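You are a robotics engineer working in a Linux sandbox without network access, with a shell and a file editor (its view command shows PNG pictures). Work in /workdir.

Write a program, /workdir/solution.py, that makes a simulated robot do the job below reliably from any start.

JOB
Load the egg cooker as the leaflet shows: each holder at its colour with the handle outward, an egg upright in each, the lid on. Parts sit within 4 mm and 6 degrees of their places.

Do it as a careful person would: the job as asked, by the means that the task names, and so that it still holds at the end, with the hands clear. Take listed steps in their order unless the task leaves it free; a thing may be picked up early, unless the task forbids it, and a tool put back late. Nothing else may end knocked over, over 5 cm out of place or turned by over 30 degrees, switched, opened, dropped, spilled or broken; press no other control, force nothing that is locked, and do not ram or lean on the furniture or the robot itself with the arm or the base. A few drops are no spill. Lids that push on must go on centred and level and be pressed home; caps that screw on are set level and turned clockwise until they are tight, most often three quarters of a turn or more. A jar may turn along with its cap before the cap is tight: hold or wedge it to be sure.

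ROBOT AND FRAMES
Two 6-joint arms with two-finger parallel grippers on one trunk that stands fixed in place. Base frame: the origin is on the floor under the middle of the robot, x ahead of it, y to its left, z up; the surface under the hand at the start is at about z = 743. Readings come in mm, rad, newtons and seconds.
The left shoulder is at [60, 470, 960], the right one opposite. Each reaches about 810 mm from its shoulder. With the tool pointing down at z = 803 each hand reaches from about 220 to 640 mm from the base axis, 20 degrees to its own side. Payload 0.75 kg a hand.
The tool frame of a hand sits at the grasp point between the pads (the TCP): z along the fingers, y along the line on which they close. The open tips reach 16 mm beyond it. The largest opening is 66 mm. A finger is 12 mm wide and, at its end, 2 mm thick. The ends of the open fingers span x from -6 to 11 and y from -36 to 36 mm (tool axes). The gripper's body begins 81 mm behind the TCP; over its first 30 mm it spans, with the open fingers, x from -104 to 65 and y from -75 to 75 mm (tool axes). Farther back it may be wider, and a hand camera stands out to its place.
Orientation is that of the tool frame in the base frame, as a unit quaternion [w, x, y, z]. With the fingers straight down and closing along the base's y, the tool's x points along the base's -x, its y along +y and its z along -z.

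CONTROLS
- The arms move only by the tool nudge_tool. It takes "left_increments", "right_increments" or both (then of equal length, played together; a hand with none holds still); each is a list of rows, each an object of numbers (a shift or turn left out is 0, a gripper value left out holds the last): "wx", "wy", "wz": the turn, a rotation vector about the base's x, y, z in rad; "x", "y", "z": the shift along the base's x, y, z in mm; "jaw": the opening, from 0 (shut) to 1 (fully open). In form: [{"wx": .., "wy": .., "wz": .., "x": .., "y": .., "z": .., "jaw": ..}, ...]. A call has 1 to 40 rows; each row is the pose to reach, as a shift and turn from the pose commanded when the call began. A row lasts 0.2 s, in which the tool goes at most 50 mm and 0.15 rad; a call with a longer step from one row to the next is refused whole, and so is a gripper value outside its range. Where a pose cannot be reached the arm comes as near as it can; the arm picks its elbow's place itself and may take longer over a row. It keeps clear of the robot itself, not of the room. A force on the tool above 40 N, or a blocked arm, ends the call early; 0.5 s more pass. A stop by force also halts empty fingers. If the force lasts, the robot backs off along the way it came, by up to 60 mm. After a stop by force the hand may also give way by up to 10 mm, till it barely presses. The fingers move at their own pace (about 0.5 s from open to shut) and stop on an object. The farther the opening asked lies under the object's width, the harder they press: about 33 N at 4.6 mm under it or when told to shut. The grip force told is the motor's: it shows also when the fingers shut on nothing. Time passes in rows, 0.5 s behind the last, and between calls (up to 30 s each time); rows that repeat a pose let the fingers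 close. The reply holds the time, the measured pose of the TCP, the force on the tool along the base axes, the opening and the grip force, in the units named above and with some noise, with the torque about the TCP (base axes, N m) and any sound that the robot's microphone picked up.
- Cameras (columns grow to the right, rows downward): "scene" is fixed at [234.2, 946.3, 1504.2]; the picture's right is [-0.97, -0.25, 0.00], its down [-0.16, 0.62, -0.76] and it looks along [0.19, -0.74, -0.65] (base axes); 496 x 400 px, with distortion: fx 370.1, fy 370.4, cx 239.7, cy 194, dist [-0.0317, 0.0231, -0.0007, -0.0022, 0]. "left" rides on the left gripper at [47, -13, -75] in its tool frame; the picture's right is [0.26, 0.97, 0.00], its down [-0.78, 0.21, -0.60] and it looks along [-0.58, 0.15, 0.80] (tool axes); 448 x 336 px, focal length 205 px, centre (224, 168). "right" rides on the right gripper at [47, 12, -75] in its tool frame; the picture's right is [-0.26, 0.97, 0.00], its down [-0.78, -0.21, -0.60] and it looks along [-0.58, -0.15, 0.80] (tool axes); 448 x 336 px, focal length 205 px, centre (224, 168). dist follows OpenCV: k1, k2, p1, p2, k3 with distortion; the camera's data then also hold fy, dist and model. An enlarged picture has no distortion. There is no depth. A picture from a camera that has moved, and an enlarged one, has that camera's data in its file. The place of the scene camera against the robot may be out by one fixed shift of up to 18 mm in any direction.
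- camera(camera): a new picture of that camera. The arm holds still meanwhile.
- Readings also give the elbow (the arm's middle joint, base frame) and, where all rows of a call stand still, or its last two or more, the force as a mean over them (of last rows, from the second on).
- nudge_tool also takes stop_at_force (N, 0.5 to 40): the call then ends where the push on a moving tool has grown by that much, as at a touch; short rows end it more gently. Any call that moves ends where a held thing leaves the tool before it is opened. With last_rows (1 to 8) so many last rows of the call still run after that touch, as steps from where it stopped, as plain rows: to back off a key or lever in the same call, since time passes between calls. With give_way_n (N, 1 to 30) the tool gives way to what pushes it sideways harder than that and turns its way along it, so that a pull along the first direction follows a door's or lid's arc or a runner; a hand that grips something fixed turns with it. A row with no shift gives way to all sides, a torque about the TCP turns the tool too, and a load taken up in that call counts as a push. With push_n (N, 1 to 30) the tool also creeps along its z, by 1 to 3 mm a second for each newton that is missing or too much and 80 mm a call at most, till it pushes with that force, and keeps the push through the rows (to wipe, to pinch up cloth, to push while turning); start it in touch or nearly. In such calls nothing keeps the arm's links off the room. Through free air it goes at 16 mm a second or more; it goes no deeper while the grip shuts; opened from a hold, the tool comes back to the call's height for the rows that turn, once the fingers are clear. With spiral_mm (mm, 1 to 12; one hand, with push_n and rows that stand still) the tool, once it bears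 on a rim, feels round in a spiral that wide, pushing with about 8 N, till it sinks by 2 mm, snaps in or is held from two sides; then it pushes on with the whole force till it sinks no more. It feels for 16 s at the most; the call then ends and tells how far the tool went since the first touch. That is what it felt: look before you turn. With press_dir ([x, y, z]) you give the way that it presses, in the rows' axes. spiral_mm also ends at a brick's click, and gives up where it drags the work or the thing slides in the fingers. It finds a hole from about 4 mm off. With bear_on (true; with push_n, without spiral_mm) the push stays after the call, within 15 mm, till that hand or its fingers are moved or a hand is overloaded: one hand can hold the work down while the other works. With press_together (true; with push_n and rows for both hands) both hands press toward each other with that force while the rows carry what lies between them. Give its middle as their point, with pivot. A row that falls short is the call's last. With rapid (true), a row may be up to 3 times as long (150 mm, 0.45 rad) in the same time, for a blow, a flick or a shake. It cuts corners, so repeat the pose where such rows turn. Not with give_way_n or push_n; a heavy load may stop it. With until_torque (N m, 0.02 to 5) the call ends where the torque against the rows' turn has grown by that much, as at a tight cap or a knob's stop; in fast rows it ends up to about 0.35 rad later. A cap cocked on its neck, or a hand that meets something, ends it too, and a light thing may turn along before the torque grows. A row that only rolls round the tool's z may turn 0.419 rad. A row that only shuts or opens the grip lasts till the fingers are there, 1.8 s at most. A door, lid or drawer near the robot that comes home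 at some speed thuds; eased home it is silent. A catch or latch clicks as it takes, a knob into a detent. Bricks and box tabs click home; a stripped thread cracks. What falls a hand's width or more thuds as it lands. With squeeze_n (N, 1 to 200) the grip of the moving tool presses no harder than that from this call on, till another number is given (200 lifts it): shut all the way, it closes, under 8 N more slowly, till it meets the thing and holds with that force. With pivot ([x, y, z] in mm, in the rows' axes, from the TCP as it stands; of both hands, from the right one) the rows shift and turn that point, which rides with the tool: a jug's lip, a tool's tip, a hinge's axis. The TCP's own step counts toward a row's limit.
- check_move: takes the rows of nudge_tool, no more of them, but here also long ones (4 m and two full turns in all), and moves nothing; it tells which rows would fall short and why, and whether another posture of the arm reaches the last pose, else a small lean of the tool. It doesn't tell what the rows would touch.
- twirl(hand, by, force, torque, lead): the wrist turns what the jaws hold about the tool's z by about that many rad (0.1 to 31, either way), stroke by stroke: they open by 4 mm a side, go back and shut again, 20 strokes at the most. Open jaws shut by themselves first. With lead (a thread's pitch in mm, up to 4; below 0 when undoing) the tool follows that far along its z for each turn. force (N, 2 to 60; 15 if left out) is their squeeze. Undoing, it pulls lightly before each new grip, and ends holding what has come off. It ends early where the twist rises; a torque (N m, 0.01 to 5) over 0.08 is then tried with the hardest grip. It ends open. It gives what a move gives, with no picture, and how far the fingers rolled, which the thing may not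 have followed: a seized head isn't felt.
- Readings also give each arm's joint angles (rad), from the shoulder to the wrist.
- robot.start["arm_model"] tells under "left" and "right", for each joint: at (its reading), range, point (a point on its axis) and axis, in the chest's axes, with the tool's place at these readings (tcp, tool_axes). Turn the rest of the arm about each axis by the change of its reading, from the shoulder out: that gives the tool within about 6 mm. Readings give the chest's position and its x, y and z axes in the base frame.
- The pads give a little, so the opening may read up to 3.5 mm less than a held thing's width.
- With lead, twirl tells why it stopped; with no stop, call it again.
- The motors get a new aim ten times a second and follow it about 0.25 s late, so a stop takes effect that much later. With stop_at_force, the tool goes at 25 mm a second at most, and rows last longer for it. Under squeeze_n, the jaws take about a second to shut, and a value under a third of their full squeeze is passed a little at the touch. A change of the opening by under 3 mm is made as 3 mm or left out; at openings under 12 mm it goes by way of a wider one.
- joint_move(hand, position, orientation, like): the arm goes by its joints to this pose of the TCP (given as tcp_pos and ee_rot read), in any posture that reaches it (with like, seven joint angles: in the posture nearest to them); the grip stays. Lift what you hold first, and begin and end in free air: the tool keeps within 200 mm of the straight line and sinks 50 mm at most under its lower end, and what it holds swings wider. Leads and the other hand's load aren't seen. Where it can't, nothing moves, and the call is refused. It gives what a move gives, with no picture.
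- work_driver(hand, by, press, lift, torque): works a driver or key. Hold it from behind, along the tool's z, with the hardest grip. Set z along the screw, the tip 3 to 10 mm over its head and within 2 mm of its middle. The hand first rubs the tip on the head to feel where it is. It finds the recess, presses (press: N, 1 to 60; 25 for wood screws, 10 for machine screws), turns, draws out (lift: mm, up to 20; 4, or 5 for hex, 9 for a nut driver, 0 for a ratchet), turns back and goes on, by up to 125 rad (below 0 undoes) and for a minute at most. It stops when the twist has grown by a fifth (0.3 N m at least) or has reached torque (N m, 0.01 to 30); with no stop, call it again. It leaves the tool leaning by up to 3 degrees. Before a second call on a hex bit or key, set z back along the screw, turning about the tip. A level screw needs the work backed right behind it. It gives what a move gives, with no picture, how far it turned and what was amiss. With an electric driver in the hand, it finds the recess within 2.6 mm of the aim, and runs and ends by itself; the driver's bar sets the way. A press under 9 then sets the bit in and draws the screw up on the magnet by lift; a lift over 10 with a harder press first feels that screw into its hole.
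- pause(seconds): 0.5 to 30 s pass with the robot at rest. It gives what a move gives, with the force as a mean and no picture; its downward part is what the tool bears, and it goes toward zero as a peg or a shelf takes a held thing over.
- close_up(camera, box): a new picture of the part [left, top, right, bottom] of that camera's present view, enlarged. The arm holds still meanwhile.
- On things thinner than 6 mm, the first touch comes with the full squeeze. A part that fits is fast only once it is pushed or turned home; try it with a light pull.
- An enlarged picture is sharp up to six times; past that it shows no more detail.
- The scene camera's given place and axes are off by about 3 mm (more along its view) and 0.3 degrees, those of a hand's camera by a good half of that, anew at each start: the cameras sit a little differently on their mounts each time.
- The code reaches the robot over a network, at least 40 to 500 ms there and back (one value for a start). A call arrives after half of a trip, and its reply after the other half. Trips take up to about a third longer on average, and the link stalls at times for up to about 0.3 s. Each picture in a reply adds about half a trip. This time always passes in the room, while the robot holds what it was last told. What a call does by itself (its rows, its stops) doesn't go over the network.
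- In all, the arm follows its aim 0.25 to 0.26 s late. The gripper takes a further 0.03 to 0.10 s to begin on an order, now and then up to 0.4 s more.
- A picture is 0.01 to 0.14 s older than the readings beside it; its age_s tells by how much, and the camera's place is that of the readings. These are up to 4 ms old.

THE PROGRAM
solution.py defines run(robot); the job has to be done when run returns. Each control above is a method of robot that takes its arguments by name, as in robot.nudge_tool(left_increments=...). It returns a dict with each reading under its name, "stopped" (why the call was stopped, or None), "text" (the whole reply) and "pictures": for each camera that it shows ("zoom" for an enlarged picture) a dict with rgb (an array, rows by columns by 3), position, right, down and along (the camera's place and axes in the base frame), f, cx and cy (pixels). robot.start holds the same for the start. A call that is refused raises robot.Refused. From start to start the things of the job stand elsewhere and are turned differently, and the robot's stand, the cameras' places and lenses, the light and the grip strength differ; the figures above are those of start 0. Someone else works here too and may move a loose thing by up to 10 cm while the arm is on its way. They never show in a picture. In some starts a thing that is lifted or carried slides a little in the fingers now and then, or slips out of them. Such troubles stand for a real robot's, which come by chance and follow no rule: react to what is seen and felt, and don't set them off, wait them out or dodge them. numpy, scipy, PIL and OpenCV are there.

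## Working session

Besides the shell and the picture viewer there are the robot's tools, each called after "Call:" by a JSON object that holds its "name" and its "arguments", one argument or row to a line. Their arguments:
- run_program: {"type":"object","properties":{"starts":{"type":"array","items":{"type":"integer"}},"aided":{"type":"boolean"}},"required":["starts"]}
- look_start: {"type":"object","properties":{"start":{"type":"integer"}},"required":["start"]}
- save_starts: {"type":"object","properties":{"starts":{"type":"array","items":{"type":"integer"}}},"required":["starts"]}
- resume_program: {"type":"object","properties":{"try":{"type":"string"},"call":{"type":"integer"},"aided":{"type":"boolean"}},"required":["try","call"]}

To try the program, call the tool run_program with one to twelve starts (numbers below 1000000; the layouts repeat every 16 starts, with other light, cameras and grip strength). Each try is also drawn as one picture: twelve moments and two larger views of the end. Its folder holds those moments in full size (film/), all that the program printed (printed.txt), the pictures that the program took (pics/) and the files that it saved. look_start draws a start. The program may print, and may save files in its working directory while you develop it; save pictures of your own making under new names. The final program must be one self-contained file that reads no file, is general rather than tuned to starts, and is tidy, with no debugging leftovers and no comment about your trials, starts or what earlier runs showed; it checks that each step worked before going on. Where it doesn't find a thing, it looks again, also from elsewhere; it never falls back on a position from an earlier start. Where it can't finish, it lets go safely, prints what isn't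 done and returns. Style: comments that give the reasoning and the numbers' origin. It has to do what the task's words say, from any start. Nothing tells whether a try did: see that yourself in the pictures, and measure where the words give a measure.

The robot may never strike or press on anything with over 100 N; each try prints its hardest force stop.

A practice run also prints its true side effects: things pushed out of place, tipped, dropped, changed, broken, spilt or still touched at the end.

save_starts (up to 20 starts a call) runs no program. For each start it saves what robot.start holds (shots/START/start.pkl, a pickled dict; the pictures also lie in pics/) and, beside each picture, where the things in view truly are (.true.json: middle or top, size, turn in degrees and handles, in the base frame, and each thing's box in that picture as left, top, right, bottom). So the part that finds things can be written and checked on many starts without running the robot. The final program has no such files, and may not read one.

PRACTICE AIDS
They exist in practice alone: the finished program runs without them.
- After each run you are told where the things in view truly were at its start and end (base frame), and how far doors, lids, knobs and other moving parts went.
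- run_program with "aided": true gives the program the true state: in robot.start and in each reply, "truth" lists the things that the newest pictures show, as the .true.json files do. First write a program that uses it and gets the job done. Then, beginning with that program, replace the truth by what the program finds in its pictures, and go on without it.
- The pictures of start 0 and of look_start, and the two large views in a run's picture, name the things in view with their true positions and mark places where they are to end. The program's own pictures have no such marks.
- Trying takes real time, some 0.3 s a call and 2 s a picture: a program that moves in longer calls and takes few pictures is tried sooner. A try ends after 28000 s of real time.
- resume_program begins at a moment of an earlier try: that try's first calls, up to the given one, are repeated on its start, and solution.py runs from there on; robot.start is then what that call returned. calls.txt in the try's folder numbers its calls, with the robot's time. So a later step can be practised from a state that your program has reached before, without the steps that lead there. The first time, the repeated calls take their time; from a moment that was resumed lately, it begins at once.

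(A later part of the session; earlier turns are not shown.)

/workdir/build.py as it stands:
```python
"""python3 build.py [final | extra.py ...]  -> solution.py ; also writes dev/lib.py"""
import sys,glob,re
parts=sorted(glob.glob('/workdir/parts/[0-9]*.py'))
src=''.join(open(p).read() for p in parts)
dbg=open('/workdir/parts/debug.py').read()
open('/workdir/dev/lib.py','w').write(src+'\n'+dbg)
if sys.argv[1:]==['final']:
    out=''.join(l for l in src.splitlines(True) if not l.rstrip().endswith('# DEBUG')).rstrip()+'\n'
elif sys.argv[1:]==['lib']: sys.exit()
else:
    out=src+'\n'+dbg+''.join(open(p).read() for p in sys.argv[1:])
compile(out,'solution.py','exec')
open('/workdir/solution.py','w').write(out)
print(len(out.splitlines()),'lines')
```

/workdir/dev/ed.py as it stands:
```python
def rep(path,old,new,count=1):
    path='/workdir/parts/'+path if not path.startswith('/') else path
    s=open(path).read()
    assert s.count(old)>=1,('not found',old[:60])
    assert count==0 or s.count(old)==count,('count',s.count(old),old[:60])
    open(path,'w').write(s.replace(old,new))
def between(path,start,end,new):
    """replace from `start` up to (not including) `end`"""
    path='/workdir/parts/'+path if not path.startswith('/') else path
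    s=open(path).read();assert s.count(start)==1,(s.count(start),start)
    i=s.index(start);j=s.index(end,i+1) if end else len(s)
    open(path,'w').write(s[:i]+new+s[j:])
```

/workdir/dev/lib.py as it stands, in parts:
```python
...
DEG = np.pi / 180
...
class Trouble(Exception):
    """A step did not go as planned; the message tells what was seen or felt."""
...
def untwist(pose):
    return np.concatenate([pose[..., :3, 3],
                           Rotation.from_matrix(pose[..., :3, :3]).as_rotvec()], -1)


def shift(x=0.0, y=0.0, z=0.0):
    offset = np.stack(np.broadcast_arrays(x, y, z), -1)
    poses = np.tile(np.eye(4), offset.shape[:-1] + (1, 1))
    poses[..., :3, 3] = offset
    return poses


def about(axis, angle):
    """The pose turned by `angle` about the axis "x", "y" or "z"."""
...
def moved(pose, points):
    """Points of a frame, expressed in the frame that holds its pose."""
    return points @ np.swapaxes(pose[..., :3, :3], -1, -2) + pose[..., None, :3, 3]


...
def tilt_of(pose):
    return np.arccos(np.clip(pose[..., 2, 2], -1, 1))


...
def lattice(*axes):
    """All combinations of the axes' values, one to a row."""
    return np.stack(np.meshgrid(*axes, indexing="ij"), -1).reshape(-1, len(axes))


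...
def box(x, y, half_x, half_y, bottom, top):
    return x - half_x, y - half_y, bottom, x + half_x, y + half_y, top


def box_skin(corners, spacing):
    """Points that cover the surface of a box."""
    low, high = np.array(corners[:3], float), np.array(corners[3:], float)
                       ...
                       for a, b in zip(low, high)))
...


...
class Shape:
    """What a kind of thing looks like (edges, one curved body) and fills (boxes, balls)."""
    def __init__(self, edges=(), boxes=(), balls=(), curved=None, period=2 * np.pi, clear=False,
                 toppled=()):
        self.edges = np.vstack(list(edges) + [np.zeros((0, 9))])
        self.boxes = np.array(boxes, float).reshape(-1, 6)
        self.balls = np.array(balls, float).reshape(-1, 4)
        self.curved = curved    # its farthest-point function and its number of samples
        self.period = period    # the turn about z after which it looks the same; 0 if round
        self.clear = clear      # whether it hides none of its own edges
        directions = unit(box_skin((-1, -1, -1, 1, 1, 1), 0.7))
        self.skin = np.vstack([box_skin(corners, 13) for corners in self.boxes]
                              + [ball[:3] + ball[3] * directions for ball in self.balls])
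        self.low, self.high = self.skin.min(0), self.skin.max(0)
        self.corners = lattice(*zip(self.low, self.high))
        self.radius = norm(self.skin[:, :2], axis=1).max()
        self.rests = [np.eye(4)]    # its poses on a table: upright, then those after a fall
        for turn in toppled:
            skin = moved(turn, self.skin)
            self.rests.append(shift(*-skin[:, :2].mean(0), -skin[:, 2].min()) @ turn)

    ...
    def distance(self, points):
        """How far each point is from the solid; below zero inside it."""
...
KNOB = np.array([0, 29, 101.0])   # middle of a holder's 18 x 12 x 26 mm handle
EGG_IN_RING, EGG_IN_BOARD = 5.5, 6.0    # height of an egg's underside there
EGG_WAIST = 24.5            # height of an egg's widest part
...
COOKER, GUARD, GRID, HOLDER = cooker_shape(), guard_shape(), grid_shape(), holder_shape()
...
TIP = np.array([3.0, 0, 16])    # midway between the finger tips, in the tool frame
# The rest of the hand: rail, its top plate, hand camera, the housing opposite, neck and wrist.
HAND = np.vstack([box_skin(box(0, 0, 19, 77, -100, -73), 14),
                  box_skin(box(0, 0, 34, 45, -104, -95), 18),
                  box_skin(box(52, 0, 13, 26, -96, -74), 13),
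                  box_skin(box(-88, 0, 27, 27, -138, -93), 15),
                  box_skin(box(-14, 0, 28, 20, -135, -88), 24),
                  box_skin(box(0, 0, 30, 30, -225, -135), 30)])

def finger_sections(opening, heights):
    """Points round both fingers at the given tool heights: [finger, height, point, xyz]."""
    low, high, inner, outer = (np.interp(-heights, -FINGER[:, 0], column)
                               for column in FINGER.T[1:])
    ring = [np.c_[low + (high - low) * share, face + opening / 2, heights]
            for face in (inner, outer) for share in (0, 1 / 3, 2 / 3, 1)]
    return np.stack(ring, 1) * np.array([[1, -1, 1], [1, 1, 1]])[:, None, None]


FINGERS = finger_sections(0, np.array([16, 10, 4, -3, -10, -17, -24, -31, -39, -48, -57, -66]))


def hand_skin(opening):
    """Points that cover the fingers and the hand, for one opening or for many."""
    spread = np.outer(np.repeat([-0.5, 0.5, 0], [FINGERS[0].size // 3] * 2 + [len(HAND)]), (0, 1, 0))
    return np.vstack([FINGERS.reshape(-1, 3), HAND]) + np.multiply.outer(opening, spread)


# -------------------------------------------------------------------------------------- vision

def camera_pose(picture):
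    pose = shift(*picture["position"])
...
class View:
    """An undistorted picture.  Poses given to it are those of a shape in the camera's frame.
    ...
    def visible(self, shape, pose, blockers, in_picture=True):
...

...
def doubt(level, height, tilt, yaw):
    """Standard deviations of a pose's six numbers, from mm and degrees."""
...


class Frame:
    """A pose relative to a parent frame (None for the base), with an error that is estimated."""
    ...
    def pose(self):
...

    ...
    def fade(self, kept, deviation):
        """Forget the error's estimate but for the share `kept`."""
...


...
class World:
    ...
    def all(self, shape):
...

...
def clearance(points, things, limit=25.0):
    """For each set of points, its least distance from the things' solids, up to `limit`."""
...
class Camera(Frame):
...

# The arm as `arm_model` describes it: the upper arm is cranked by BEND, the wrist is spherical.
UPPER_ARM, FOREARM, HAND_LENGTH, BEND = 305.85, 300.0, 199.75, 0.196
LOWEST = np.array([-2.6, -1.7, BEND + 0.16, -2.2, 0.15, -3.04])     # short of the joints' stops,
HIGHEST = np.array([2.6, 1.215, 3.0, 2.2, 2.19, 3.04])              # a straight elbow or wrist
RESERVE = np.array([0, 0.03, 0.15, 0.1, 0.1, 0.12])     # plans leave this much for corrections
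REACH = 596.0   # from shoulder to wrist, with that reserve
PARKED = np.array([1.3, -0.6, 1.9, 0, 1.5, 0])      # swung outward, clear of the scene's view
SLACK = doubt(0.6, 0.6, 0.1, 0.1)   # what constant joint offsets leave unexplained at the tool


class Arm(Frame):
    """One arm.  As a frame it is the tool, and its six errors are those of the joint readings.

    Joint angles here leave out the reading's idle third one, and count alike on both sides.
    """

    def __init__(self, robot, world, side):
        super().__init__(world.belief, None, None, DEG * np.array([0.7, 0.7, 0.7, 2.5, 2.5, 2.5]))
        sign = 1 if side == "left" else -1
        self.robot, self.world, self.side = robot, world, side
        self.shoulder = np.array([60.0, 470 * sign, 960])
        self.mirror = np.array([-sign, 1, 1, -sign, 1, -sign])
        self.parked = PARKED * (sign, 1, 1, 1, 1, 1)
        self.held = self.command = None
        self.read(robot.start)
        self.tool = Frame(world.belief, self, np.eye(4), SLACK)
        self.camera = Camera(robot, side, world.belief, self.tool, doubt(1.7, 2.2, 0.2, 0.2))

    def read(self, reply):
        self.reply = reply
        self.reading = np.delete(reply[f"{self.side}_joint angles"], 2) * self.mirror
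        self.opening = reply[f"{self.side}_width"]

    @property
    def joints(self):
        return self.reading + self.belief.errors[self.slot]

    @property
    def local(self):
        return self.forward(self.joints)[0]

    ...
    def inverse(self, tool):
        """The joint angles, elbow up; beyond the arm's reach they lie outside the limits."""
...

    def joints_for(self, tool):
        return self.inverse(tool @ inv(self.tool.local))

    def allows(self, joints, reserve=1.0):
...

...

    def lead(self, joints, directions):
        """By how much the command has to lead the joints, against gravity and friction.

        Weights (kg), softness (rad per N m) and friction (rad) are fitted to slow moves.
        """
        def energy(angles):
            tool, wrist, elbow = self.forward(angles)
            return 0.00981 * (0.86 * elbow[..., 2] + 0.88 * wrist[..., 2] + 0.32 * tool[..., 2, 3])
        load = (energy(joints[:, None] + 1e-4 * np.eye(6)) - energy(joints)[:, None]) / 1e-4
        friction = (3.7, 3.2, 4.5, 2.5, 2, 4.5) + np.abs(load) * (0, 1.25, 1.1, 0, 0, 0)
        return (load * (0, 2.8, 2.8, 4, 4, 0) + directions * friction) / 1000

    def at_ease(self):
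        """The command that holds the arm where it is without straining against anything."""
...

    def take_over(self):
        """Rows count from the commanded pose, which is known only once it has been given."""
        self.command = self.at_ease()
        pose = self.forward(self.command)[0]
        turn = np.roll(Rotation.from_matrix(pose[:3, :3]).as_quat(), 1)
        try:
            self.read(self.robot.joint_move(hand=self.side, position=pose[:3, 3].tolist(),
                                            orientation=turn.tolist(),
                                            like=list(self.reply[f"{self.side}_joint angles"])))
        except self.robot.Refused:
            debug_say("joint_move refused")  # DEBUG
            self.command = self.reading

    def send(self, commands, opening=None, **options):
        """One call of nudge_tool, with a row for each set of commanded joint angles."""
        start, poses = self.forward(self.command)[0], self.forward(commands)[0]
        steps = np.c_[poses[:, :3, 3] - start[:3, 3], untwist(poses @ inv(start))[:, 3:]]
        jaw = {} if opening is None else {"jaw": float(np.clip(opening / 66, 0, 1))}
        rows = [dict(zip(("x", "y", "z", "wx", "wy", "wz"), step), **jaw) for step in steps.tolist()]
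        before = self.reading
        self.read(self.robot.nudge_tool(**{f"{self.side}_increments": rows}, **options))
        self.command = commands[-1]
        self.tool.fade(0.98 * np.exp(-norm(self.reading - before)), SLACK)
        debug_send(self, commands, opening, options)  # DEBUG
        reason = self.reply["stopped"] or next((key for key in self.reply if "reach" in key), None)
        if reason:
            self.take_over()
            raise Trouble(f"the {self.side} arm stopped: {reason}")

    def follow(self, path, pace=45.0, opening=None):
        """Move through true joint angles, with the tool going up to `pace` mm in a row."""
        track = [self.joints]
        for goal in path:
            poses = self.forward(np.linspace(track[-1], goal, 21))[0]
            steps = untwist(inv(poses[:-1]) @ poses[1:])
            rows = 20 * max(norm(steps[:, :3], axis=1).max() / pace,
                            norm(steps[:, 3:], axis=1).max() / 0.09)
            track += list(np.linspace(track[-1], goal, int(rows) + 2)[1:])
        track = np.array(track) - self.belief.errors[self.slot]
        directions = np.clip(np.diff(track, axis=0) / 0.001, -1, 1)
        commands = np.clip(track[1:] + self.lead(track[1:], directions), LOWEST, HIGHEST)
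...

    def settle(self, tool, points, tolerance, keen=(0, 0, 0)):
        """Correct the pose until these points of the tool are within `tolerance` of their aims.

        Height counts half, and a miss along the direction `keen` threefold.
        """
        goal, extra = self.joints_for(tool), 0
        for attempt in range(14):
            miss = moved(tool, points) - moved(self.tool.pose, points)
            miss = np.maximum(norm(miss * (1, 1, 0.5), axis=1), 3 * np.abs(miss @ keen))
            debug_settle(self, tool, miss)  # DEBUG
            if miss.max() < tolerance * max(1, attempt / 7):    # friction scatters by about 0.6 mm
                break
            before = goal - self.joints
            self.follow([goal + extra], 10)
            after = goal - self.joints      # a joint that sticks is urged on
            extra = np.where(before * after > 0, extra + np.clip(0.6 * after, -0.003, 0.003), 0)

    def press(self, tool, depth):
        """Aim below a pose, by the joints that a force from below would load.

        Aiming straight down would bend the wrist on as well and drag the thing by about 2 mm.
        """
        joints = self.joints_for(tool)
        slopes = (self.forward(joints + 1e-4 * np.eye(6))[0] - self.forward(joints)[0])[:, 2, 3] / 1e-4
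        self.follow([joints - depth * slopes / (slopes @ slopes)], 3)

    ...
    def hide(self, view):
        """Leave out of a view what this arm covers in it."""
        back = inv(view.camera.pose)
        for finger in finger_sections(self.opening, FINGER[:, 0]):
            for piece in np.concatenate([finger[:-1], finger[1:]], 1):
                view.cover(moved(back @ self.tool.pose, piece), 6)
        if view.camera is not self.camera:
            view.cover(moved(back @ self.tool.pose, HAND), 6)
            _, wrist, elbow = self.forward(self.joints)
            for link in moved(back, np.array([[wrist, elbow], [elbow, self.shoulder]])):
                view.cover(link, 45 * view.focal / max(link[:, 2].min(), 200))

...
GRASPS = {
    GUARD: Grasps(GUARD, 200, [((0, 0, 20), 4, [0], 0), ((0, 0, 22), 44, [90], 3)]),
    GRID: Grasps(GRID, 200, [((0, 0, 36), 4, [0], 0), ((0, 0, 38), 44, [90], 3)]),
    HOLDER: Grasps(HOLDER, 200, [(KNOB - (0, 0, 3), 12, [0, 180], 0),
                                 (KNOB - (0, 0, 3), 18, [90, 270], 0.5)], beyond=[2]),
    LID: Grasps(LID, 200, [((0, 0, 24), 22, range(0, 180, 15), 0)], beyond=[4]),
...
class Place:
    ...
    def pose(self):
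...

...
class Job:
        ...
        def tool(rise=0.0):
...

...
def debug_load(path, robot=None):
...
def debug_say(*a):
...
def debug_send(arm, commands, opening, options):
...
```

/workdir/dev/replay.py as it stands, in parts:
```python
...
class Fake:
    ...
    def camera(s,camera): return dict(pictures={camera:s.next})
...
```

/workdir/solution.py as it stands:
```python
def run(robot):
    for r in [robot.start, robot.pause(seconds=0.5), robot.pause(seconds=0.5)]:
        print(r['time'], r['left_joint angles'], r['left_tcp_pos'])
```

```bash
cd /workdir && cat > /tmp/t.py <<'E'
def run(robot):
    job=Job(robot)
    for arm in job.arms: arm.take_over()
    for arm in job.arms: arm.follow([np.r_[arm.joints[0], arm.parked[1:]], arm.parked], 30)
    rng=np.random.default_rng(1);L=[]
    arm=job.arms[0]
    for k in range(7):
        while True:
            T=shift(rng.uniform(300,520),rng.uniform(0,300),rng.uniform(900,930))@about('z',rng.uniform(-3,3))@about('y',np.pi+rng.uniform(-.5,.5))
            j=arm.inverse(T)
            if arm.allows(j) and j[2]<1.3: break
        arm.follow([j+np.r_[0,-.04,0,0,0,0]],30,66);arm.follow([j],8);arm.settle(T,TIP[None],1.2)
        r0=arm.reading.copy();p0=arm.tool.pose[:3,3].copy()
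        def show(n): print(f'  {n:8s}',(1000*(arm.reading-r0)).round(),arm.tool.pose[:3,3]-p0,'cmd-read',(1000*(arm.command-arm.reading)).round())
        print(k,j);show('settled')
        arm.send(arm.at_ease()[None]);show('ease')
        arm.send(np.tile(arm.command,(8,1)));show('wait')
        for o in (50,65,50,40):
            arm.send(np.tile(arm.command,(3,1)),o,squeeze_n=12);show(f'jaw {o}')
E
python3 build.py /tmp/t.py
```

```text
1737 lines
```

Call:
{"name": "run_program", "arguments": {
  "starts": [8],
  "aided": true
}}

```text
start 8: the program ran to its end; ended at 144 s after 70 calls; force stops 0; side effects: none; picture: runs/025_start8/film.png
truly, at the start (base frame, mm): element guard middle [408.0, 433.0, 754.0], turned 0.0 degrees; holder grid middle [718.0, 465.0, 763.0], turned -81.0 degrees; red egg holder middle [581.0, -133.0, 794.0], turned 87.0 degrees; brown egg middle [426.0, -305.0, 765.0], turned -30.0 degrees; yellow egg holder middle [365.0, 98.0, 794.0], turned -80.0 degrees; brown egg middle [515.0, -285.0, 771.0], turned -92.0 degrees; green egg holder middle [463.0, 5.0, 794.0], turned 61.0 degrees; brown egg middle [584.0, -222.0, 771.0], turned -92.0 degrees; blue egg holder middle [327.0, -136.0, 794.0], turned 71.0 degrees; brown egg middle [469.0, -403.0, 765.0], turned 1.0 degrees; white egg holder middle [571.0, 0.0, 794.0], turned -59.0 degrees; brown egg middle [649.0, -224.0, 771.0], turned -92.0 degrees; black egg holder middle [417.0, -100.0, 794.0], turned -96.0 degrees; brown egg middle [647.0, -290.0, 771.0], turned -92.0 degrees; cooker lid middle [517.0, 665.0, 753.0], turned -6.0 degrees; egg board middle [582.0, -255.0, 747.0], turned -92.0 degrees
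truly, at the end (base frame, mm): element guard middle [408.0, 433.0, 754.0], turned 0.0 degrees; holder grid middle [718.0, 465.0, 763.0], turned -81.0 degrees; red egg holder middle [581.0, -133.0, 794.0], turned 87.0 degrees; brown egg middle [426.0, -305.0, 765.0], turned -30.0 degrees; yellow egg holder middle [365.0, 98.0, 794.0], turned -80.0 degrees; brown egg middle [515.0, -285.0, 771.0], turned -92.0 degrees; green egg holder middle [463.0, 5.0, 794.0], turned 61.0 degrees; brown egg middle [584.0, -222.0, 771.0], turned -92.0 degrees; blue egg holder middle [327.0, -136.0, 794.0], turned 71.0 degrees; brown egg middle [469.0, -403.0, 765.0], turned 1.0 degrees; white egg holder middle [571.0, 0.0, 794.0], turned -59.0 degrees; brown egg middle [649.0, -224.0, 771.0], turned -92.0 degrees; black egg holder middle [417.0, -100.0, 794.0], turned -96.0 degrees; brown egg middle [647.0, -290.0, 771.0], turned -92.0 degrees; cooker lid middle [517.0, 665.0, 753.0], turned -6.0 degrees; egg board middle [582.0, -255.0, 747.0], turned -92.0 degrees
 0.  1.  0. -1.  4.  0.] [-0.7  0.5 -0.6] cmd-read [  0. -25. -10.   1.  -4.   0.]
  jaw 50   [ 0.  1. -1.  2. -3.  0.] [ 0.8 -0.3 -0.2] cmd-read [  0. -25.  -9.  -2.   3.   0.]
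  jaw 65   [ 0.  1. -1.  0. -5.  0.] [ 0.8 -0.9 -0.1] cmd-read [  0. -25.  -9.  -0.   5.   0.]
  jaw 50   [ 0.  1. -5. -1.  6.  0.] [-0.2 -0.1  0.9] cmd-read [  0. -25.  -5.   1.  -6.   0.]
  jaw 40   [ 0.  1. -5. -1.  6.  0.] [-0.2 -0.1  0.9] cmd-read [  0. -25.  -5.   1.  -6.   0.]
4 [-0.9  0.9  0.7  0.3  1.2 -0.7]
  settled  [0. 0. 0. 0. 0. 0.] [0. 0. 0.] cmd-read [  0. -40.  -0.   4.  -8.  -0.]
  ease     [ 0. -2.  9. -2. -5.  0.] [-0.8  0.3 -1.8] cmd-read [  0. -24. -19.   3.   4.   0.]
  wait     [ 0. -2.  9. -2. -5.  0.] [-0.8  0.3 -1.8] cmd-read [  0. -24. -19.   3.   4.   0.]
  jaw 50   [ 0. -2.  3. -2. -3.  0.] [-0.3 -0.3  0.3] cmd-read [  0. -24. -13.   3.   2.   0.]
  jaw 65   [ 0. -2.  3. -2.  7.  0.] [-1.3  1.3 -0.4] cmd-read [  0. -24. -13.   3.  -8.   0.]
  jaw 50   [ 0. -2.  3.  0.  2.  0.] [-0.5  0.7  0. ] cmd-read [  0. -24. -13.   1.  -3.   0.]
  jaw 40   [ 0. -2.  3.  0.  0.  0.] [-0.3  0.4  0.2] cmd-read [  0. -24. -13.   1.  -1.   0.]
5 [-0.6  0.6  1.3  0.2  1.5 -2.5]
  settled  [0. 0. 0. 0. 0. 0.] [0. 0. 0.] cmd-read [  2. -10. -14.   2.   3.  -5.]
  ease     [0. 0. 0. 0. 2. 0.] [-0.3  0.2  0.1] cmd-read [  0. -21.  -9.   0.  -1.   0.]
  wait     [0. 0. 0. 0. 2. 0.] [-0.3  0.2  0.1] cmd-read [  0. -21.  -9.   0.  -1.   0.]
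  jaw 50   [ 0.  0.  0. -2. -1.  0.] [-0.1 -0.4 -0.1] cmd-read [  0. -21.  -9.   2.   2.   0.]
  jaw 65   [ 0.  0.  0. -2. -1.  0.] [-0.1 -0.4 -0.1] cmd-read [  0. -21.  -9.   2.   2.   0.]
  jaw 50   [ 0.  0.  0. -2. -1.  0.] [-0.1 -0.4 -0.1] cmd-read [  0. -21.  -9.   2.   2.   0.]
  jaw 40   [ 0.  0.  0. -2. -1.  0.] [-0.1 -0.4 -0.1] cmd-read [  0. -21.  -9.   2.   2.   0.]
6 [-0.9  0.6  1.2 -0.3  1.2 -2.1]
  settled  [0. 0. 0. 0. 0. 0.] [0. 0. 0.] cmd-read [  4.  -8. -17.  -4.   1.   2.]
  ease     [ 0.  0.  0.  0. -4.  0.] [ 0.6 -0.6  0.1] cmd-read [  0. -22. -10.  -1.   4.   0.]
  wait     [ 0.  0.  0.  0. -6.  0.] [ 0.8 -0.8  0.2] cmd-read [  0. -22. -10.  -1.   6.   0.]
  jaw 50   [0. 0. 0. 2. 0. 0.] [ 0.3  0.2 -0.1] cmd-read [  0. -22. -10.  -3.  -0.   0.]
  jaw 65   [ 0.  0.  0.  2. -2.  0.] [ 0.5 -0.  -0. ] cmd-read [  0. -22. -10.  -3.   2.   0.]
  jaw 50   [ 0.  0.  0. -2. -2.  0.] [ 0.  -0.5  0.2] cmd-read [  0. -22. -10.   1.   2.   0.]
  jaw 40   [0. 0. 0. 0. 1. 0.] [-0.1  0.1 -0. ] cmd-read [  0. -22. -10.  -1.  -1.   0.]
```

```bash
cd /workdir && head -n 28 runs/025_start8/printed.txt
```

```text
0 [-0.7  0.7  1.   0.1  1.6 -2.4]
  settled  [0. 0. 0. 0. 0. 0.] [0. 0. 0.] cmd-read [  6. -11. -15.   2.   1.  -4.]
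  ease     [ 0.  0.  0. -1. -2.  0.] [ 0.2 -0.4 -0.1] cmd-read [  0. -23. -10.   1.   2.   0.]
  wait     [ 0.  0.  0. -1. -2.  0.] [ 0.2 -0.4 -0.1] cmd-read [  0. -23. -10.   1.   2.   0.]
  jaw 50   [ 0.  0.  0. -1. -7.  0.] [ 0.9 -1.  -0.2] cmd-read [  0. -23. -10.   1.   7.   0.]
  jaw 65   [ 0.  0.  0.  0. -7.  0.] [ 1.1 -0.9 -0.2] cmd-read [  0. -23. -10.   0.   7.   0.]
  jaw 50   [ 0.  0.  0. -1. -3.  0.] [ 0.3 -0.5 -0.1] cmd-read [  0. -23. -10.   1.   3.   0.]
  jaw 40   [ 0.  0.  0. -1. -5.  0.] [ 0.6 -0.8 -0.2] cmd-read [  0. -23. -10.   1.   5.   0.]
1 [-0.8  0.6  1.1 -0.2  1.2  1. ]
  settled  [0. 0. 0. 0. 0. 0.] [0. 0. 0.] cmd-read [ -5. -39.   1.  -5.  -6.  -5.]
  ease     [0. 0. 0. 1. 2. 0.] [-0.2  0.4 -0.1] cmd-read [  0. -23. -10.  -1.  -2.   0.]
  wait     [0. 0. 0. 1. 2. 0.] [-0.2  0.4 -0.1] cmd-read [  0. -23. -10.  -1.  -2.   0.]
  jaw 50   [0. 0. 0. 0. 2. 0.] [-0.3  0.3 -0. ] cmd-read [  0. -23. -10.  -0.  -2.   0.]
  jaw 65   [0. 0. 0. 3. 9. 0.] [-0.9  1.6 -0.3] cmd-read [  0. -23. -10.  -3.  -9.   0.]
  jaw 50   [0. 0. 0. 3. 9. 0.] [-0.9  1.6 -0.3] cmd-read [  0. -23. -10.  -3.  -9.   0.]
  jaw 40   [ 0.  0. -2.  1.  7.  0.] [-0.5  0.7  0.4] cmd-read [  0. -23.  -8.  -1.  -7.   0.]
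2 [-0.8  0.7  1.1  0.4  1.5  1.2]
  settled  [0. 0. 0. 0. 0. 0.] [0. 0. 0.] cmd-read [  5.  -9. -16.   6.  -5.  -6.]
  ease     [ 0.  0.  0.  0. -2.  0.] [ 0.3 -0.3 -0.1] cmd-read [  0. -23.  -9.   1.   2.   0.]
  wait     [ 0.  0.  0.  0. -2.  0.] [ 0.3 -0.3 -0.1] cmd-read [  0. -23.  -9.   1.   2.   0.]
  jaw 50   [ 0.  0.  0.  0. -2.  0.] [ 0.3 -0.3 -0.1] cmd-read [  0. -23.  -9.   1.   2.   0.]
  jaw 65   [ 0.  0.  0.  0. -2.  0.] [ 0.3 -0.3 -0.1] cmd-read [  0. -23.  -9.   1.   2.   0.]
  jaw 50   [ 0.  0.  0.  0. -2.  0.] [ 0.3 -0.3 -0.1] cmd-read [  0. -23.  -9.   1.   2.   0.]
  jaw 40   [ 0.  0.  0.  0. -2.  0.] [ 0.3 -0.3 -0.1] cmd-read [  0. -23.  -9.   1.   2.   0.]
3 [-0.9  0.7  0.9 -0.1  1.4 -2.5]
  settled  [0. 0. 0. 0. 0. 0.] [0. 0. 0.] cmd-read [ -5.  -8. -13.   1.   5.  -6.]
  ease     [ 0.  1.  0. -1.  4.  0.] [-0.7  0.5 -0.6] cmd-read [  0. -25. -10.   1.  -4.   0.]
  wait     [ 0.  1.  0. -1.  4.  0.] [-0.7  0.5 -0.6] cmd-read [  0. -25. -10.   1.  -4.   0.]
```

```bash
cd /workdir && awk '/saved 2/{f=1} f' runs/022_start6/log.txt | grep -v "scene" | cut -c1-150 | head -60; echo; grep -n -B6 -A3 "TROUBLE" runs/022_start4/log.txt | grep -v "scene" | grep -A8 -B2 "closed" | cut -c1-260
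```

```text
saved 2 t = 237.3
[237] plan black holder take [0.4 0. ] leave [0.5 inf] -> left 1.0 goal tilt 39 w 12.0 up in tool [-36.1   0.  -44.5]
   fit#44 left black holder: q=0.76 hits=47 step=[ 0.7 -0.3 -0.8] [ 0.1 -0.   0.1] s=2
   fit#45 left black holder: q=0.82 hits=66 step=[ 0.5 -0.2 -0.7] [ 0. -0.  0.] s=1
   fit#46 left black holder: q=0.85 hits=66 step=[ 0.4 -0.2 -0.9] [-0. -0.  0.] s=2
[252] at grasp [ 1.1  0.   0.6  0.1  0.2 -0.1]
[255] closed 11.2 [ 1.3 -0.4  0.6  0.2  0.2 -0.1] 
   fit#47 left black holder: q=0.66 hits=29 step=[-7.1 -0.2 -1.8] [-0.3  3.4 -0.5] s=8
[258] in hand True 11.2 [-6.1  0.1 -0.2 -0.   3.2 -0.4] 
[258] put costs 0.0
   fit#48 left black holder: q=0.72 hits=31 step=[-2.5  0.9 -0.9] [0.2 1.  0.1] s=8
[261] in hand True 11.2 [-8.7  0.7 -0.9  0.3  4.3 -0.4] 
   fit#49 left black holder: q=0.68 hits=28 step=[-1.7  0.5  0.7] [0.1 0.6 0.1] s=3
[264] in hand True 11.2 [-10.    1.1  -0.5   0.5   4.9  -0.2] 
[276] hover [ 0.3  1.4 30.8  0.2 -0.2  0.1]
[278] down 10.0 [ 0.9  7.1 29.2  0.6 -1.6  0.7] [3.0, 1.7, 13.9]
   fit#50 left black holder: q=0.30 hits=12 step=[-1.3 -0.1 -0.5] [0.  0.7 0.1] s=1
   fit#51 left black holder: q=0.57 hits=24 step=[ 0.6  3.4 -3.1] [2.7 1.3 5.7] s=2
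[278] in hand True 11.5 [-9.7  4.5 -3.6  3.4  6.2  5.4] 
[280] down 30.0 [ 1.2 -1.8 28.9  0.1  0.2 -0.4] [-9.2, 4.5, 0.3]
   fit#52 left black holder: q=0.59 hits=26 step=[-1.4 -0.1  0.5] [-0.2  0.2 -1. ] s=1
[280] in hand True 11.2 [-11.    4.3  -3.    3.1   6.4   4.4] 
[281] hover [-0.2  0.  28.4 -0.2  0.1  0.1]
[282] down 10.0 [ 0.8  4.9 26.6  0.6 -1.3  0.4] [1.8, 1.7, 10.2]
   fit#53 left black holder: q=0.61 hits=27 step=[-0.3 -0.2 -0.2] [-0.   0.2  0.4] s=1
[282] in hand True 11.2 [-11.3   4.1  -3.1   3.1   6.6   4.7] 
[284] down 30.0 [-2.2  1.2 28.5  0.3  0.4 -0.1] [-10.4, 5.6, -0.4]
   fit#54 left black holder: q=0.53 hits=24 step=[ 0.8 -0.   0.7] [-0.1 -0.7 -0.1] s=1
   fit#55 left black holder: q=0.68 hits=27 step=[12.5 -7.4 -3.7] [-5.  -4.6  3.1] s=7
[284] in hand True 11.2 [ 1.  -2.  -8.4 -1.5  1.7  7.9] 
[294] hover [-0.9  1.5 27.4  0.   0.2 -0.1]
[295] down 10.0 [ 1.7  1.9 22.3  0.6 -0.8 -0.1] [9.0, -3.7, 4.7]
   fit#56 left black holder: q=0.62 hits=33 step=[-1.8  0.1 -0.1] [0.2 1.3 1.8] s=3
[295] in hand True 11.2 [-0.8 -2.1 -8.3 -1.4  3.   9.7] 
[297] down 30.0 [-2.  -2.3 23.7 -1.5  0.4  0.5] [-4.1, 1.7, 4.1]
   fit#57 left black holder: q=0.56 hits=28 step=[-3.3  1.  -0.1] [ 0.3  1.8 -0.2] s=6
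[297] in hand True 11.2 [-4.2 -1.7 -8.4 -1.2  4.9  9.4] 
[298] hover [ 0.8  0.2 27.  -0.   0.2  0.1]
[299] down 10.0 [ 1.9  0.7 22.4  0.5 -0.7  0.1] [-7.6, 2.9, 3.4]
   fit#58 left black holder: q=0.63 hits=31 step=[-0.1 -0.3 -0.1] [-0.1  0.3 -0.1] s=0
[299] in hand True 11.2 [-4.3 -1.9 -8.4 -1.3  5.1  9.3] 
[301] down 30.0 [ 0.1 -0.1 29.1  0.2  0.2 -0.3] [-10.4, 4.9, -0.6]
[301] TROUBLE the black holder does not go down into its place
[305] put costs 0.0
   fit#59 left black holder: q=0.72 hits=34 step=[-1.4  1.1 -0.1] [0.6 0.8 0.1] s=2
[312] in hand True 11.2 [-5.8 -1.1 -8.5 -0.8  5.9  9.4] 
   fit#60 left black holder: q=0.74 hits=35 step=[-0.1  0.4 -0.1] [ 0.3  0.1 -0. ] s=1
[316] in hand True 11.2 [-5.9 -0.7 -8.6 -0.6  6.   9.3] 
[319] hover [ 0.6  0.4  6.   0.1 -0.   0.2]
[320] hover [-0.7  0.3  3.3 -0.2  0.2 -0.2]
[321] down 0 [-0.3  0.7  0.8  0.   0.1 -0. ] [-1.3, 5.9, 3.7]
[322] press 2.5 [ 0.1 -0.3  1.3 -0.3  0.   0. ] [0.0, 2.8, 4.0]
[322] before release 
   fit#61 left black holder: q=0.75 hits=54 step=[-1.4  0.3 -0.8] [ 0.2  2.2 -1.1] s=2
[327] left True [ 0.6 -0.2  0.7 -0.1  2.2 -1.1] est [275.7 -25.2 790. ] tilt 2.2 truth [([273.0, -27.0, 788.0], 0, -10.0)]
[336] plan black holder take [0. 0.] leave [0.5 inf] -> left 1.0 goal tilt 39 w 12.0 up in tool [-36.1   0.  -44.5]
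   fit#78 left black holder: q=0.85 hits=56 step=[ 0.2 -0.1 -0.3] [-0.1 -0.1 -0.1] s=0
   fit#79 left black holder: q=0.86 hits=67 step=[ 0.2 -0.2 -0.5] [-0.  -0.1 -0.1] s=1
   fit#80 left black holder: q=0.82 hits=64 step=[-0.   0.  -0.3] [-0.1 -0.1 -0.1] s=1
[354] at grasp [ 0.4 -0.4  0.  -0.  -0.1  0.1]

293-   fit#115 right green holder: q=0.88 hits=98 step=[0.  0.1 0.1] [-0.  0.  0.] s=0
294-[732] at grasp [ 0.   0.8 -1.  -0.1  0.1 -0.2]
295-[735] closed 17.1 [ 1.8  0.1 -0.1 -0.   0.6 -0.1] 
296-      send right t=737.3 rows=18 tcp=[535.4 -94.2 896.2] F=[2.6, 1.2, 0.5] w=0.0 g=15.0 ['stopped in row 5 (right hand): the held thing left the tool; the commanded pose is now the measured one']
297:[737] TROUBLE the right arm stopped: stopped in row 5 (right hand): the held thing left the tool; the commanded pose is now the measured one
298-[740] forget green holder [ 511.6 -110.6  783.8]
--
317-   fit#132 right green holder: q=0.89 hits=99 step=[ 0.4 -0.6 -0.1] [ 0.   0.1 -0. ] s=2
318-   fit#133 right green holder: q=1.00 hits=114 step=[-0.5  0.2  0.2] [-0.1 -0.   0. ] s=2
319-   fit#134 right green holder: q=0.86 hits=96 step=[-0.   0.   0.1] [-0.  -0.   0.1] s=0
320-[796] at grasp [ 0.1  0.1 -1.1  0.1  0.2  0.1]
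321-[799] closed 17.1 [-0.9  0.2 -1.9  0.1 -0.   0.1] 
322-      send right t=801.2 rows=18 tcp=[544.4 -87.3 902.7] F=[-6.7, -4.6, -1.8] w=0.0 g=15.7 ['stopped in row 5 (right hand): the held thing left the tool; the commanded pose is now the measured one']
323:[801] TROUBLE the right arm stopped: stopped in row 5 (right hand): the held thing left the tool; the commanded pose is now the measured one
324-[804] forget green holder [ 520.3 -103.4  794.3]
```

```bash
cd /workdir && cp -r parts parts_v1 && python3 - <<'E'
import sys; sys.path.insert(0,'dev')
from ed import *
# ---- shapes: the hand as a solid
between('2_shapes.py','HAND = np.vstack([box_skin','\n\ndef finger_sections','''HAND = Shape(boxes=[box(0, 0, 19, 77, -100, -73), box(0, 0, 34, 45, -104, -95),
                    box(52, 0, 13, 26, -96, -74), box(-88, 0, 27, 27, -138, -93),
                    box(-14, 0, 28, 20, -135, -88), box(0, 0, 30, 30, -225, -135)], spacing=27)
''')
rep('2_shapes.py','''                 toppled=()):''','''                 toppled=(), spacing=13):''')
rep('2_shapes.py','box_skin(corners, 13) for','box_skin(corners, spacing) for')
between('2_shapes.py','FINGERS = finger_sections',None,'''def hand_skin(opening):
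    """Points that cover the fingers and the hand, for one opening or for many."""
    heights = np.array([16, 10, 4, -2, -8, -14, -20, -27, -35, -45, -55, -66])
    fingers = finger_sections(0, heights).reshape(-1, 3)
    sides = np.repeat([-0.5, 0.5, 0], [len(fingers) // 2] * 2 + [len(HAND.skin)])
    return np.vstack([fingers, HAND.skin]) + np.multiply.outer(opening, np.outer(sides, (0, 1, 0)))


''')
rep('2_shapes.py','''EGG_IN_RING, EGG_IN_BOARD''','''KNOB_TOP = KNOB + lattice((-9, -3, 3, 9), (-6, 0, 6), [13])
EGG_IN_RING, EGG_IN_BOARD''')

# ---- arm
between('5_arm.py','# The arm as `arm_model`','    def lead(self','''# The arm as `arm_model` describes it: the upper arm is cranked by BEND, the wrist is spherical.
UPPER_ARM, FOREARM, HAND_LENGTH, BEND = 305.85, 300.0, 199.75, 0.196
LOWEST = np.array([-2.6, -1.7, BEND + 0.16, -2.2, 0.15, -3.04])     # short of the joints' stops,
HIGHEST = np.array([2.6, 1.215, 3.0, 2.2, 2.19, 3.04])              # a straight elbow or wrist
RESERVE = np.array([0.1, 0.025, 0.15, 0.1, 0.1, 0.12])  # plans leave this much for corrections
REACH = 596.0   # from shoulder to wrist, with that reserve
PARKED = np.array([1.3, -0.6, 1.9, 0, 1.5, 0])      # swung outward, clear of the scene's view
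SLACK = doubt(0.6, 0.6, 0.1, 0.1)   # what the arm's constant errors leave unexplained at the tool


class Arm(Frame):
    """One arm.  As a frame it is the tool, and its six errors are those of the joint readings.

    Joint angles here leave out the reading's idle third one, and count alike on both sides.
    """

    def __init__(self, robot, world, side):
        sign = 1 if side == "left" else -1
        self.stand = Frame(world.belief, None, shift(60, 470 * sign, 960), doubt(5, 2, 0.5, 0))
        super().__init__(world.belief, self.stand, None, np.repeat([0.7, 2.5], 3) * DEG)
        self.robot, self.world, self.side = robot, world, side
        self.mirror = np.array([-sign, 1, 1, -sign, 1, -sign])
        self.parked = PARKED * (sign, 1, 1, 1, 1, 1)
        self.held = self.command = None
        self.read(robot.start)
        self.tool = Frame(world.belief, self, np.eye(4), SLACK)
        self.camera = Camera(robot, side, world.belief, self.tool, doubt(1.7, 2.2, 0.2, 0.2))

    def read(self, reply):
        self.reply = reply
        self.reading = np.delete(reply[f"{self.side}_joint angles"], 2) * self.mirror
        self.opening = reply[f"{self.side}_width"]

    @property
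    def joints(self):
        return self.reading + self.belief.errors[self.slot]

    @property
    def shoulder(self):
        return self.stand.pose[:3, 3]

    @property
    def pose(self):
        return self.forward(self.joints)[0]

    def forward(self, joints, as_read=False):
        """The tool's pose and the places of the wrist and the elbow, truly or as they are read."""
        turn, lift, bend, roll, pitch, spin = np.moveaxis(joints, -1, 0)
        stand = self.stand.base if as_read else self.stand.pose
        elbow = stand @ about("z", turn) @ about("y", lift + BEND) @ shift(z=UPPER_ARM)
        wrist = elbow @ about("y", bend - BEND) @ shift(z=FOREARM)
        hand = about("z", roll) @ about("y", pitch) @ about("z", spin) @ shift(z=HAND_LENGTH)
        return wrist @ hand, wrist[..., :3, 3], elbow[..., :3, 3]

    def inverse(self, tool):
        """The joint angles, elbow up; beyond the arm's reach they lie outside the limits."""
        wrist = inv(self.stand.pose) @ tool @ (inv(self.tool.local) @ shift(z=-HAND_LENGTH))
        x, y, z = np.moveaxis(wrist[..., :3, 3], -1, 0)
        bend = np.arccos(np.clip((x * x + y * y + z * z - UPPER_ARM ** 2 - FOREARM ** 2)
                                 / (2 * UPPER_ARM * FOREARM), -1, 1))
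        turn = np.arctan2(y, x)
        lift = (np.arctan2(np.hypot(x, y), z)
                - np.arctan2(FOREARM * np.sin(bend), UPPER_ARM + FOREARM * np.cos(bend)))
        hand = about("y", -lift - bend) @ about("z", -turn) @ wrist
        roll = np.arctan2(hand[..., 1, 2], hand[..., 0, 2])
        spin = np.arctan2(hand[..., 2, 1], -hand[..., 2, 0])
        return np.stack([turn, lift - BEND, bend + BEND, roll, tilt_of(hand), spin], -1)

    def allows(self, joints, reserve=1.0):
        reading, margin = joints - self.belief.errors[self.slot], reserve * RESERVE
        return ((reading > LOWEST + margin) & (reading < HIGHEST - margin)).all(-1)

    def nearest_joints(self, tool):
        """Joint angles within the limits that come close to the poses."""
        errors = self.belief.errors[self.slot]
        joints = self.inverse(self.drawn_in(tool, REACH + 7))
        return np.clip(joints, LOWEST + errors, HIGHEST + errors)

    def drawn_in(self, tool, reach=REACH):
        """The poses, shifted level toward the shoulder as far as the reach demands."""
        wrist = tool[..., :3, 3] - HAND_LENGTH * tool[..., :3, 2] - self.shoulder
        out = norm(wrist[..., :2], axis=-1)
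        excess = np.maximum(out - np.sqrt(np.maximum(reach ** 2 - wrist[..., 2] ** 2, 4e4)), 0)
        return shift(-wrist[..., 0] * excess / out, -wrist[..., 1] * excess / out) @ tool

    def room(self, joints, opening, things):
        """The least distance of the hand and the forearm from the things and the table."""
        tool, wrist, elbow = self.forward(joints)
        points = moved(np.float32(tool), np.float32(hand_skin(opening)))
        rooms = [clearance(points, things), points[..., 2].min(-1) - self.world.height,
                 clearance(np.linspace(wrist, elbow, 9, axis=-2), things, 70) - 45]
        for thing in things:    # a handle is so small that it could pass between those points
            if thing.shape is HOLDER and norm(tool[:, :3, 3] - thing.middle, axis=1).min() < 200:
                top = moved(np.float32(inv(tool) @ thing.pose), np.float32(KNOB_TOP))
                rooms.append(HAND.distance(top.reshape(-1, 3)).reshape(len(top), -1).min(1))
        return np.minimum.reduce(rooms)

''')
between('5_arm.py','    def take_over(self)','    def settle(self','''    def take_over(self):
        """Rows count from the commanded pose, which is known only once it has been given."""
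        self.command = self.at_ease()
        pose = self.forward(self.command, as_read=True)[0]
        turn = np.roll(Rotation.from_matrix(pose[:3, :3]).as_quat(), 1)
        try:
            self.read(self.robot.joint_move(
                hand=self.side, position=pose[:3, 3].tolist(), orientation=turn.tolist(),
                like=np.insert(self.command * self.mirror, 2, 0).tolist()))
        except self.robot.Refused:
            debug_say("joint_move refused")  # DEBUG
            self.command = self.reading

    def send(self, commands, opening=None, **options):
        """One call of nudge_tool, with a row for each set of commanded joint angles."""
        poses = self.forward(np.vstack([self.command, commands]), as_read=True)[0]
        steps = np.c_[poses[1:, :3, 3] - poses[0, :3, 3], untwist(poses[1:] @ inv(poses[0]))[:, 3:]]
        jaw = {} if opening is None else {"jaw": float(np.clip(opening / 66, 0, 1))}
        rows = [dict(zip(("x", "y", "z", "wx", "wy", "wz"), row), **jaw) for row in steps.tolist()]
        before = self.reading
        try:
            self.read(self.robot.nudge_tool(**{f"{self.side}_increments": rows}, **options))
            stop = self.reply["stopped"] or next((key for key in self.reply if "reach" in key), "")
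        except self.robot.Refused as refusal:
            stop = refusal
        self.command = commands[-1]
        self.tool.fade(0.98 * np.exp(-norm(self.reading - before)), SLACK)
        debug_send(self, commands, opening, options)  # DEBUG
        if stop:
            self.take_over()
            raise Trouble(f"the {self.side} arm did not finish its move: {stop}")

    def in_rows(self, start, path, pace, turn):
        """Joint angles along a path, so dense that the tool goes and turns no more than this."""
        track = [start]
        for goal in path:
            poses = self.forward(np.linspace(track[-1], goal, 21))[0]
            steps = untwist(inv(poses[:-1]) @ poses[1:])
            rows = 20 * max(norm(steps[:, :3], axis=1).max() / pace,
                            norm(steps[:, 3:], axis=1).max() / turn)
            track += list(np.linspace(track[-1], goal, int(rows) + 2)[1:])
        return np.array(track)

    def follow(self, path, pace, opening=None):
        """Move through true joint angles, with the tool going up to `pace` mm in a row."""
        if not self.allows(np.array(path), -0.4).all():
            raise Trouble(f"the {self.side} arm cannot reach that pose")
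        track = self.in_rows(self.joints, path, pace, 0.09) - self.belief.errors[self.slot]
        directions = np.clip(np.diff(track, axis=0) / 0.001, -1, 1)
        commands = np.clip(track[1:] + self.lead(track[1:], directions), LOWEST, HIGHEST)
        commands = self.in_rows(self.command, commands, 48, 0.13)[1:]   # a row's own limits
        # A call's turn is a single rotation vector, so it has to stay well under half a turn.
        for part in np.array_split(commands, np.ceil(len(commands) / 26)):
            self.send(part, opening)

''')
rep('5_arm.py','joints_for(','inverse(',0)
rep('5_arm.py','moved(back @ self.tool.pose, HAND), 6','moved(back @ self.tool.pose, HAND.skin), 6')
rep('5_arm.py','''        slopes = (self.forward(joints + 1e-4 * np.eye(6))[0] - self.forward(joints)[0])[:, 2, 3] / 1e-4
''','''        slopes = (self.forward(joints + 1e-4 * np.eye(6))[0][:, 2, 3]
                  - self.forward(joints)[0][2, 3]) / 1e-4
''')
rep('debug.py','joints_for','inverse')
E
python3 - <<'E'
import sys; sys.path.insert(0,'/workdir/dev')
from lib import *
job=debug_load('/workdir/runs/022_start6/job01.pkl');arm=job.arms[0]
for shape in (HOLDER,GRID,GUARD):
  G=GRASPS[shape];out=[]
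  for p,w,c in zip(G.poses,G.widths,G.costs):
    v=View(np.zeros((336,448,3)),arm.camera.focal,arm.camera.centre,arm.camera);arm.opening=w;arm.hide(v)
    n=len(v.visible(shape,inv(p@arm.camera.local),[]))
    x, y, z = moved(inv(p), shape.edges[:, :3]).T
    out.append((int(w),round(np.arcsin(p[2,0])/DEG),n,int((np.abs(np.arctan2(47 - x, z + 75) - 10.5 * DEG) < 13.5 * DEG).sum()),int((np.abs(np.arctan2(47 - x, z + 75) - 12.5 * DEG) < 11.5 * DEG).sum())))
  print([o for o in out[::2] if abs(o[1])<60])
E
```

```text
[(12, -59, 19, 22, 17), (12, -49, 33, 55, 20), (12, -39, 52, 81, 62), (12, -29, 63, 99, 83), (12, -20, 81, 125, 101), (12, -10, 99, 131, 131), (12, 0, 94, 129, 129), (12, 10, 79, 95, 95), (12, 20, 49, 67, 67), (12, 29, 38, 39, 39), (12, 39, 22, 12, 12), (12, 49, 12, 0, 0), (12, 59, 14, 0, 0), (12, -54, 54, 43, 18), (12, -44, 68, 69, 42), (12, -34, 88, 87, 69), (12, -24, 108, 109, 93), (12, -15, 112, 132, 109), (12, -5, 106, 130, 130), (12, 5, 83, 114, 114), (12, 15, 57, 80, 80), (12, 24, 38, 61, 61), (12, 34, 27, 29, 29), (12, 44, 41, 0, 0), (12, 54, 51, 0, 0), (18, -59, 34, 20, 16), (18, -49, 36, 24, 18), (18, -39, 48, 40, 22), (18, -29, 65, 61, 40), (18, -20, 76, 79, 63), (18, -10, 87, 95, 79), (18, 0, 103, 113, 95), (18, 10, 98, 132, 132), (18, 20, 77, 132, 132), (18, 29, 61, 75, 75), (18, 39, 53, 55, 55), (18, 49, 42, 35, 35), (18, 59, 44, 0, 0), (18, -54, 80, 85, 54), (18, -44, 99, 121, 87), (18, -34, 112, 132, 121), (18, -24, 110, 132, 132), (18, -15, 93, 132, 132), (18, -5, 74, 91, 91), (18, 5, 48, 65, 65), (18, 15, 30, 31, 31), (18, 24, 34, 0, 0), (18, 34, 45, 0, 0), (18, 44, 49, 0, 0), (18, 54, 69, 0, 0)]
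[(4, -59, 190, 396, 364), (4, -49, 161, 319, 295), (4, -39, 137, 229, 205), (4, -29, 122, 185, 165), (4, -20, 122, 178, 154), (4, -10, 116, 170, 138), (4, 0, 117, 174, 130), (4, 10, 126, 178, 162), (4, 20, 129, 184, 168), (4, 29, 139, 204, 176), (4, 39, 159, 230, 186), (4, 49, 186, 256, 240), (4, 59, 197, 268, 268), (44, -59, 210, 484, 466), (44, -49, 188, 395, 377), (44, -39, 181, 348, 330), (44, -29, 176, 299, 283), (44, -20, 193, 265, 249), (44, -10, 195, 226, 210), (44, 0, 200, 222, 206), (44, 10, 214, 191, 175), (44, 20, 219, 217, 183), (44, 29, 215, 279, 251), (44, 39, 230, 273, 240), (44, 49, 224, 239, 239), (44, 59, 217, 213, 213)]
[(4, -59, 174, 154, 150), (4, -49, 130, 114, 88), (4, -39, 106, 84, 80), (4, -29, 95, 82, 78), (4, -20, 90, 83, 81), (4, -10, 93, 71, 67), (4, 0, 94, 73, 71), (4, 10, 99, 75, 71), (4, 20, 97, 65, 61), (4, 29, 103, 93, 63), (4, 39, 118, 99, 81), (4, 49, 141, 117, 97), (4, 59, 168, 171, 133), (44, -59, 161, 254, 202), (44, -49, 118, 156, 124), (44, -39, 116, 92, 90), (44, -29, 110, 88, 86), (44, -20, 123, 84, 80), (44, -10, 125, 84, 80), (44, 0, 130, 82, 78), (44, 10, 147, 84, 80), (44, 20, 164, 96, 78), (44, 29, 174, 114, 80), (44, 39, 184, 177, 123), (44, 49, 199, 186, 186), (44, 59, 205, 184, 184)]
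```

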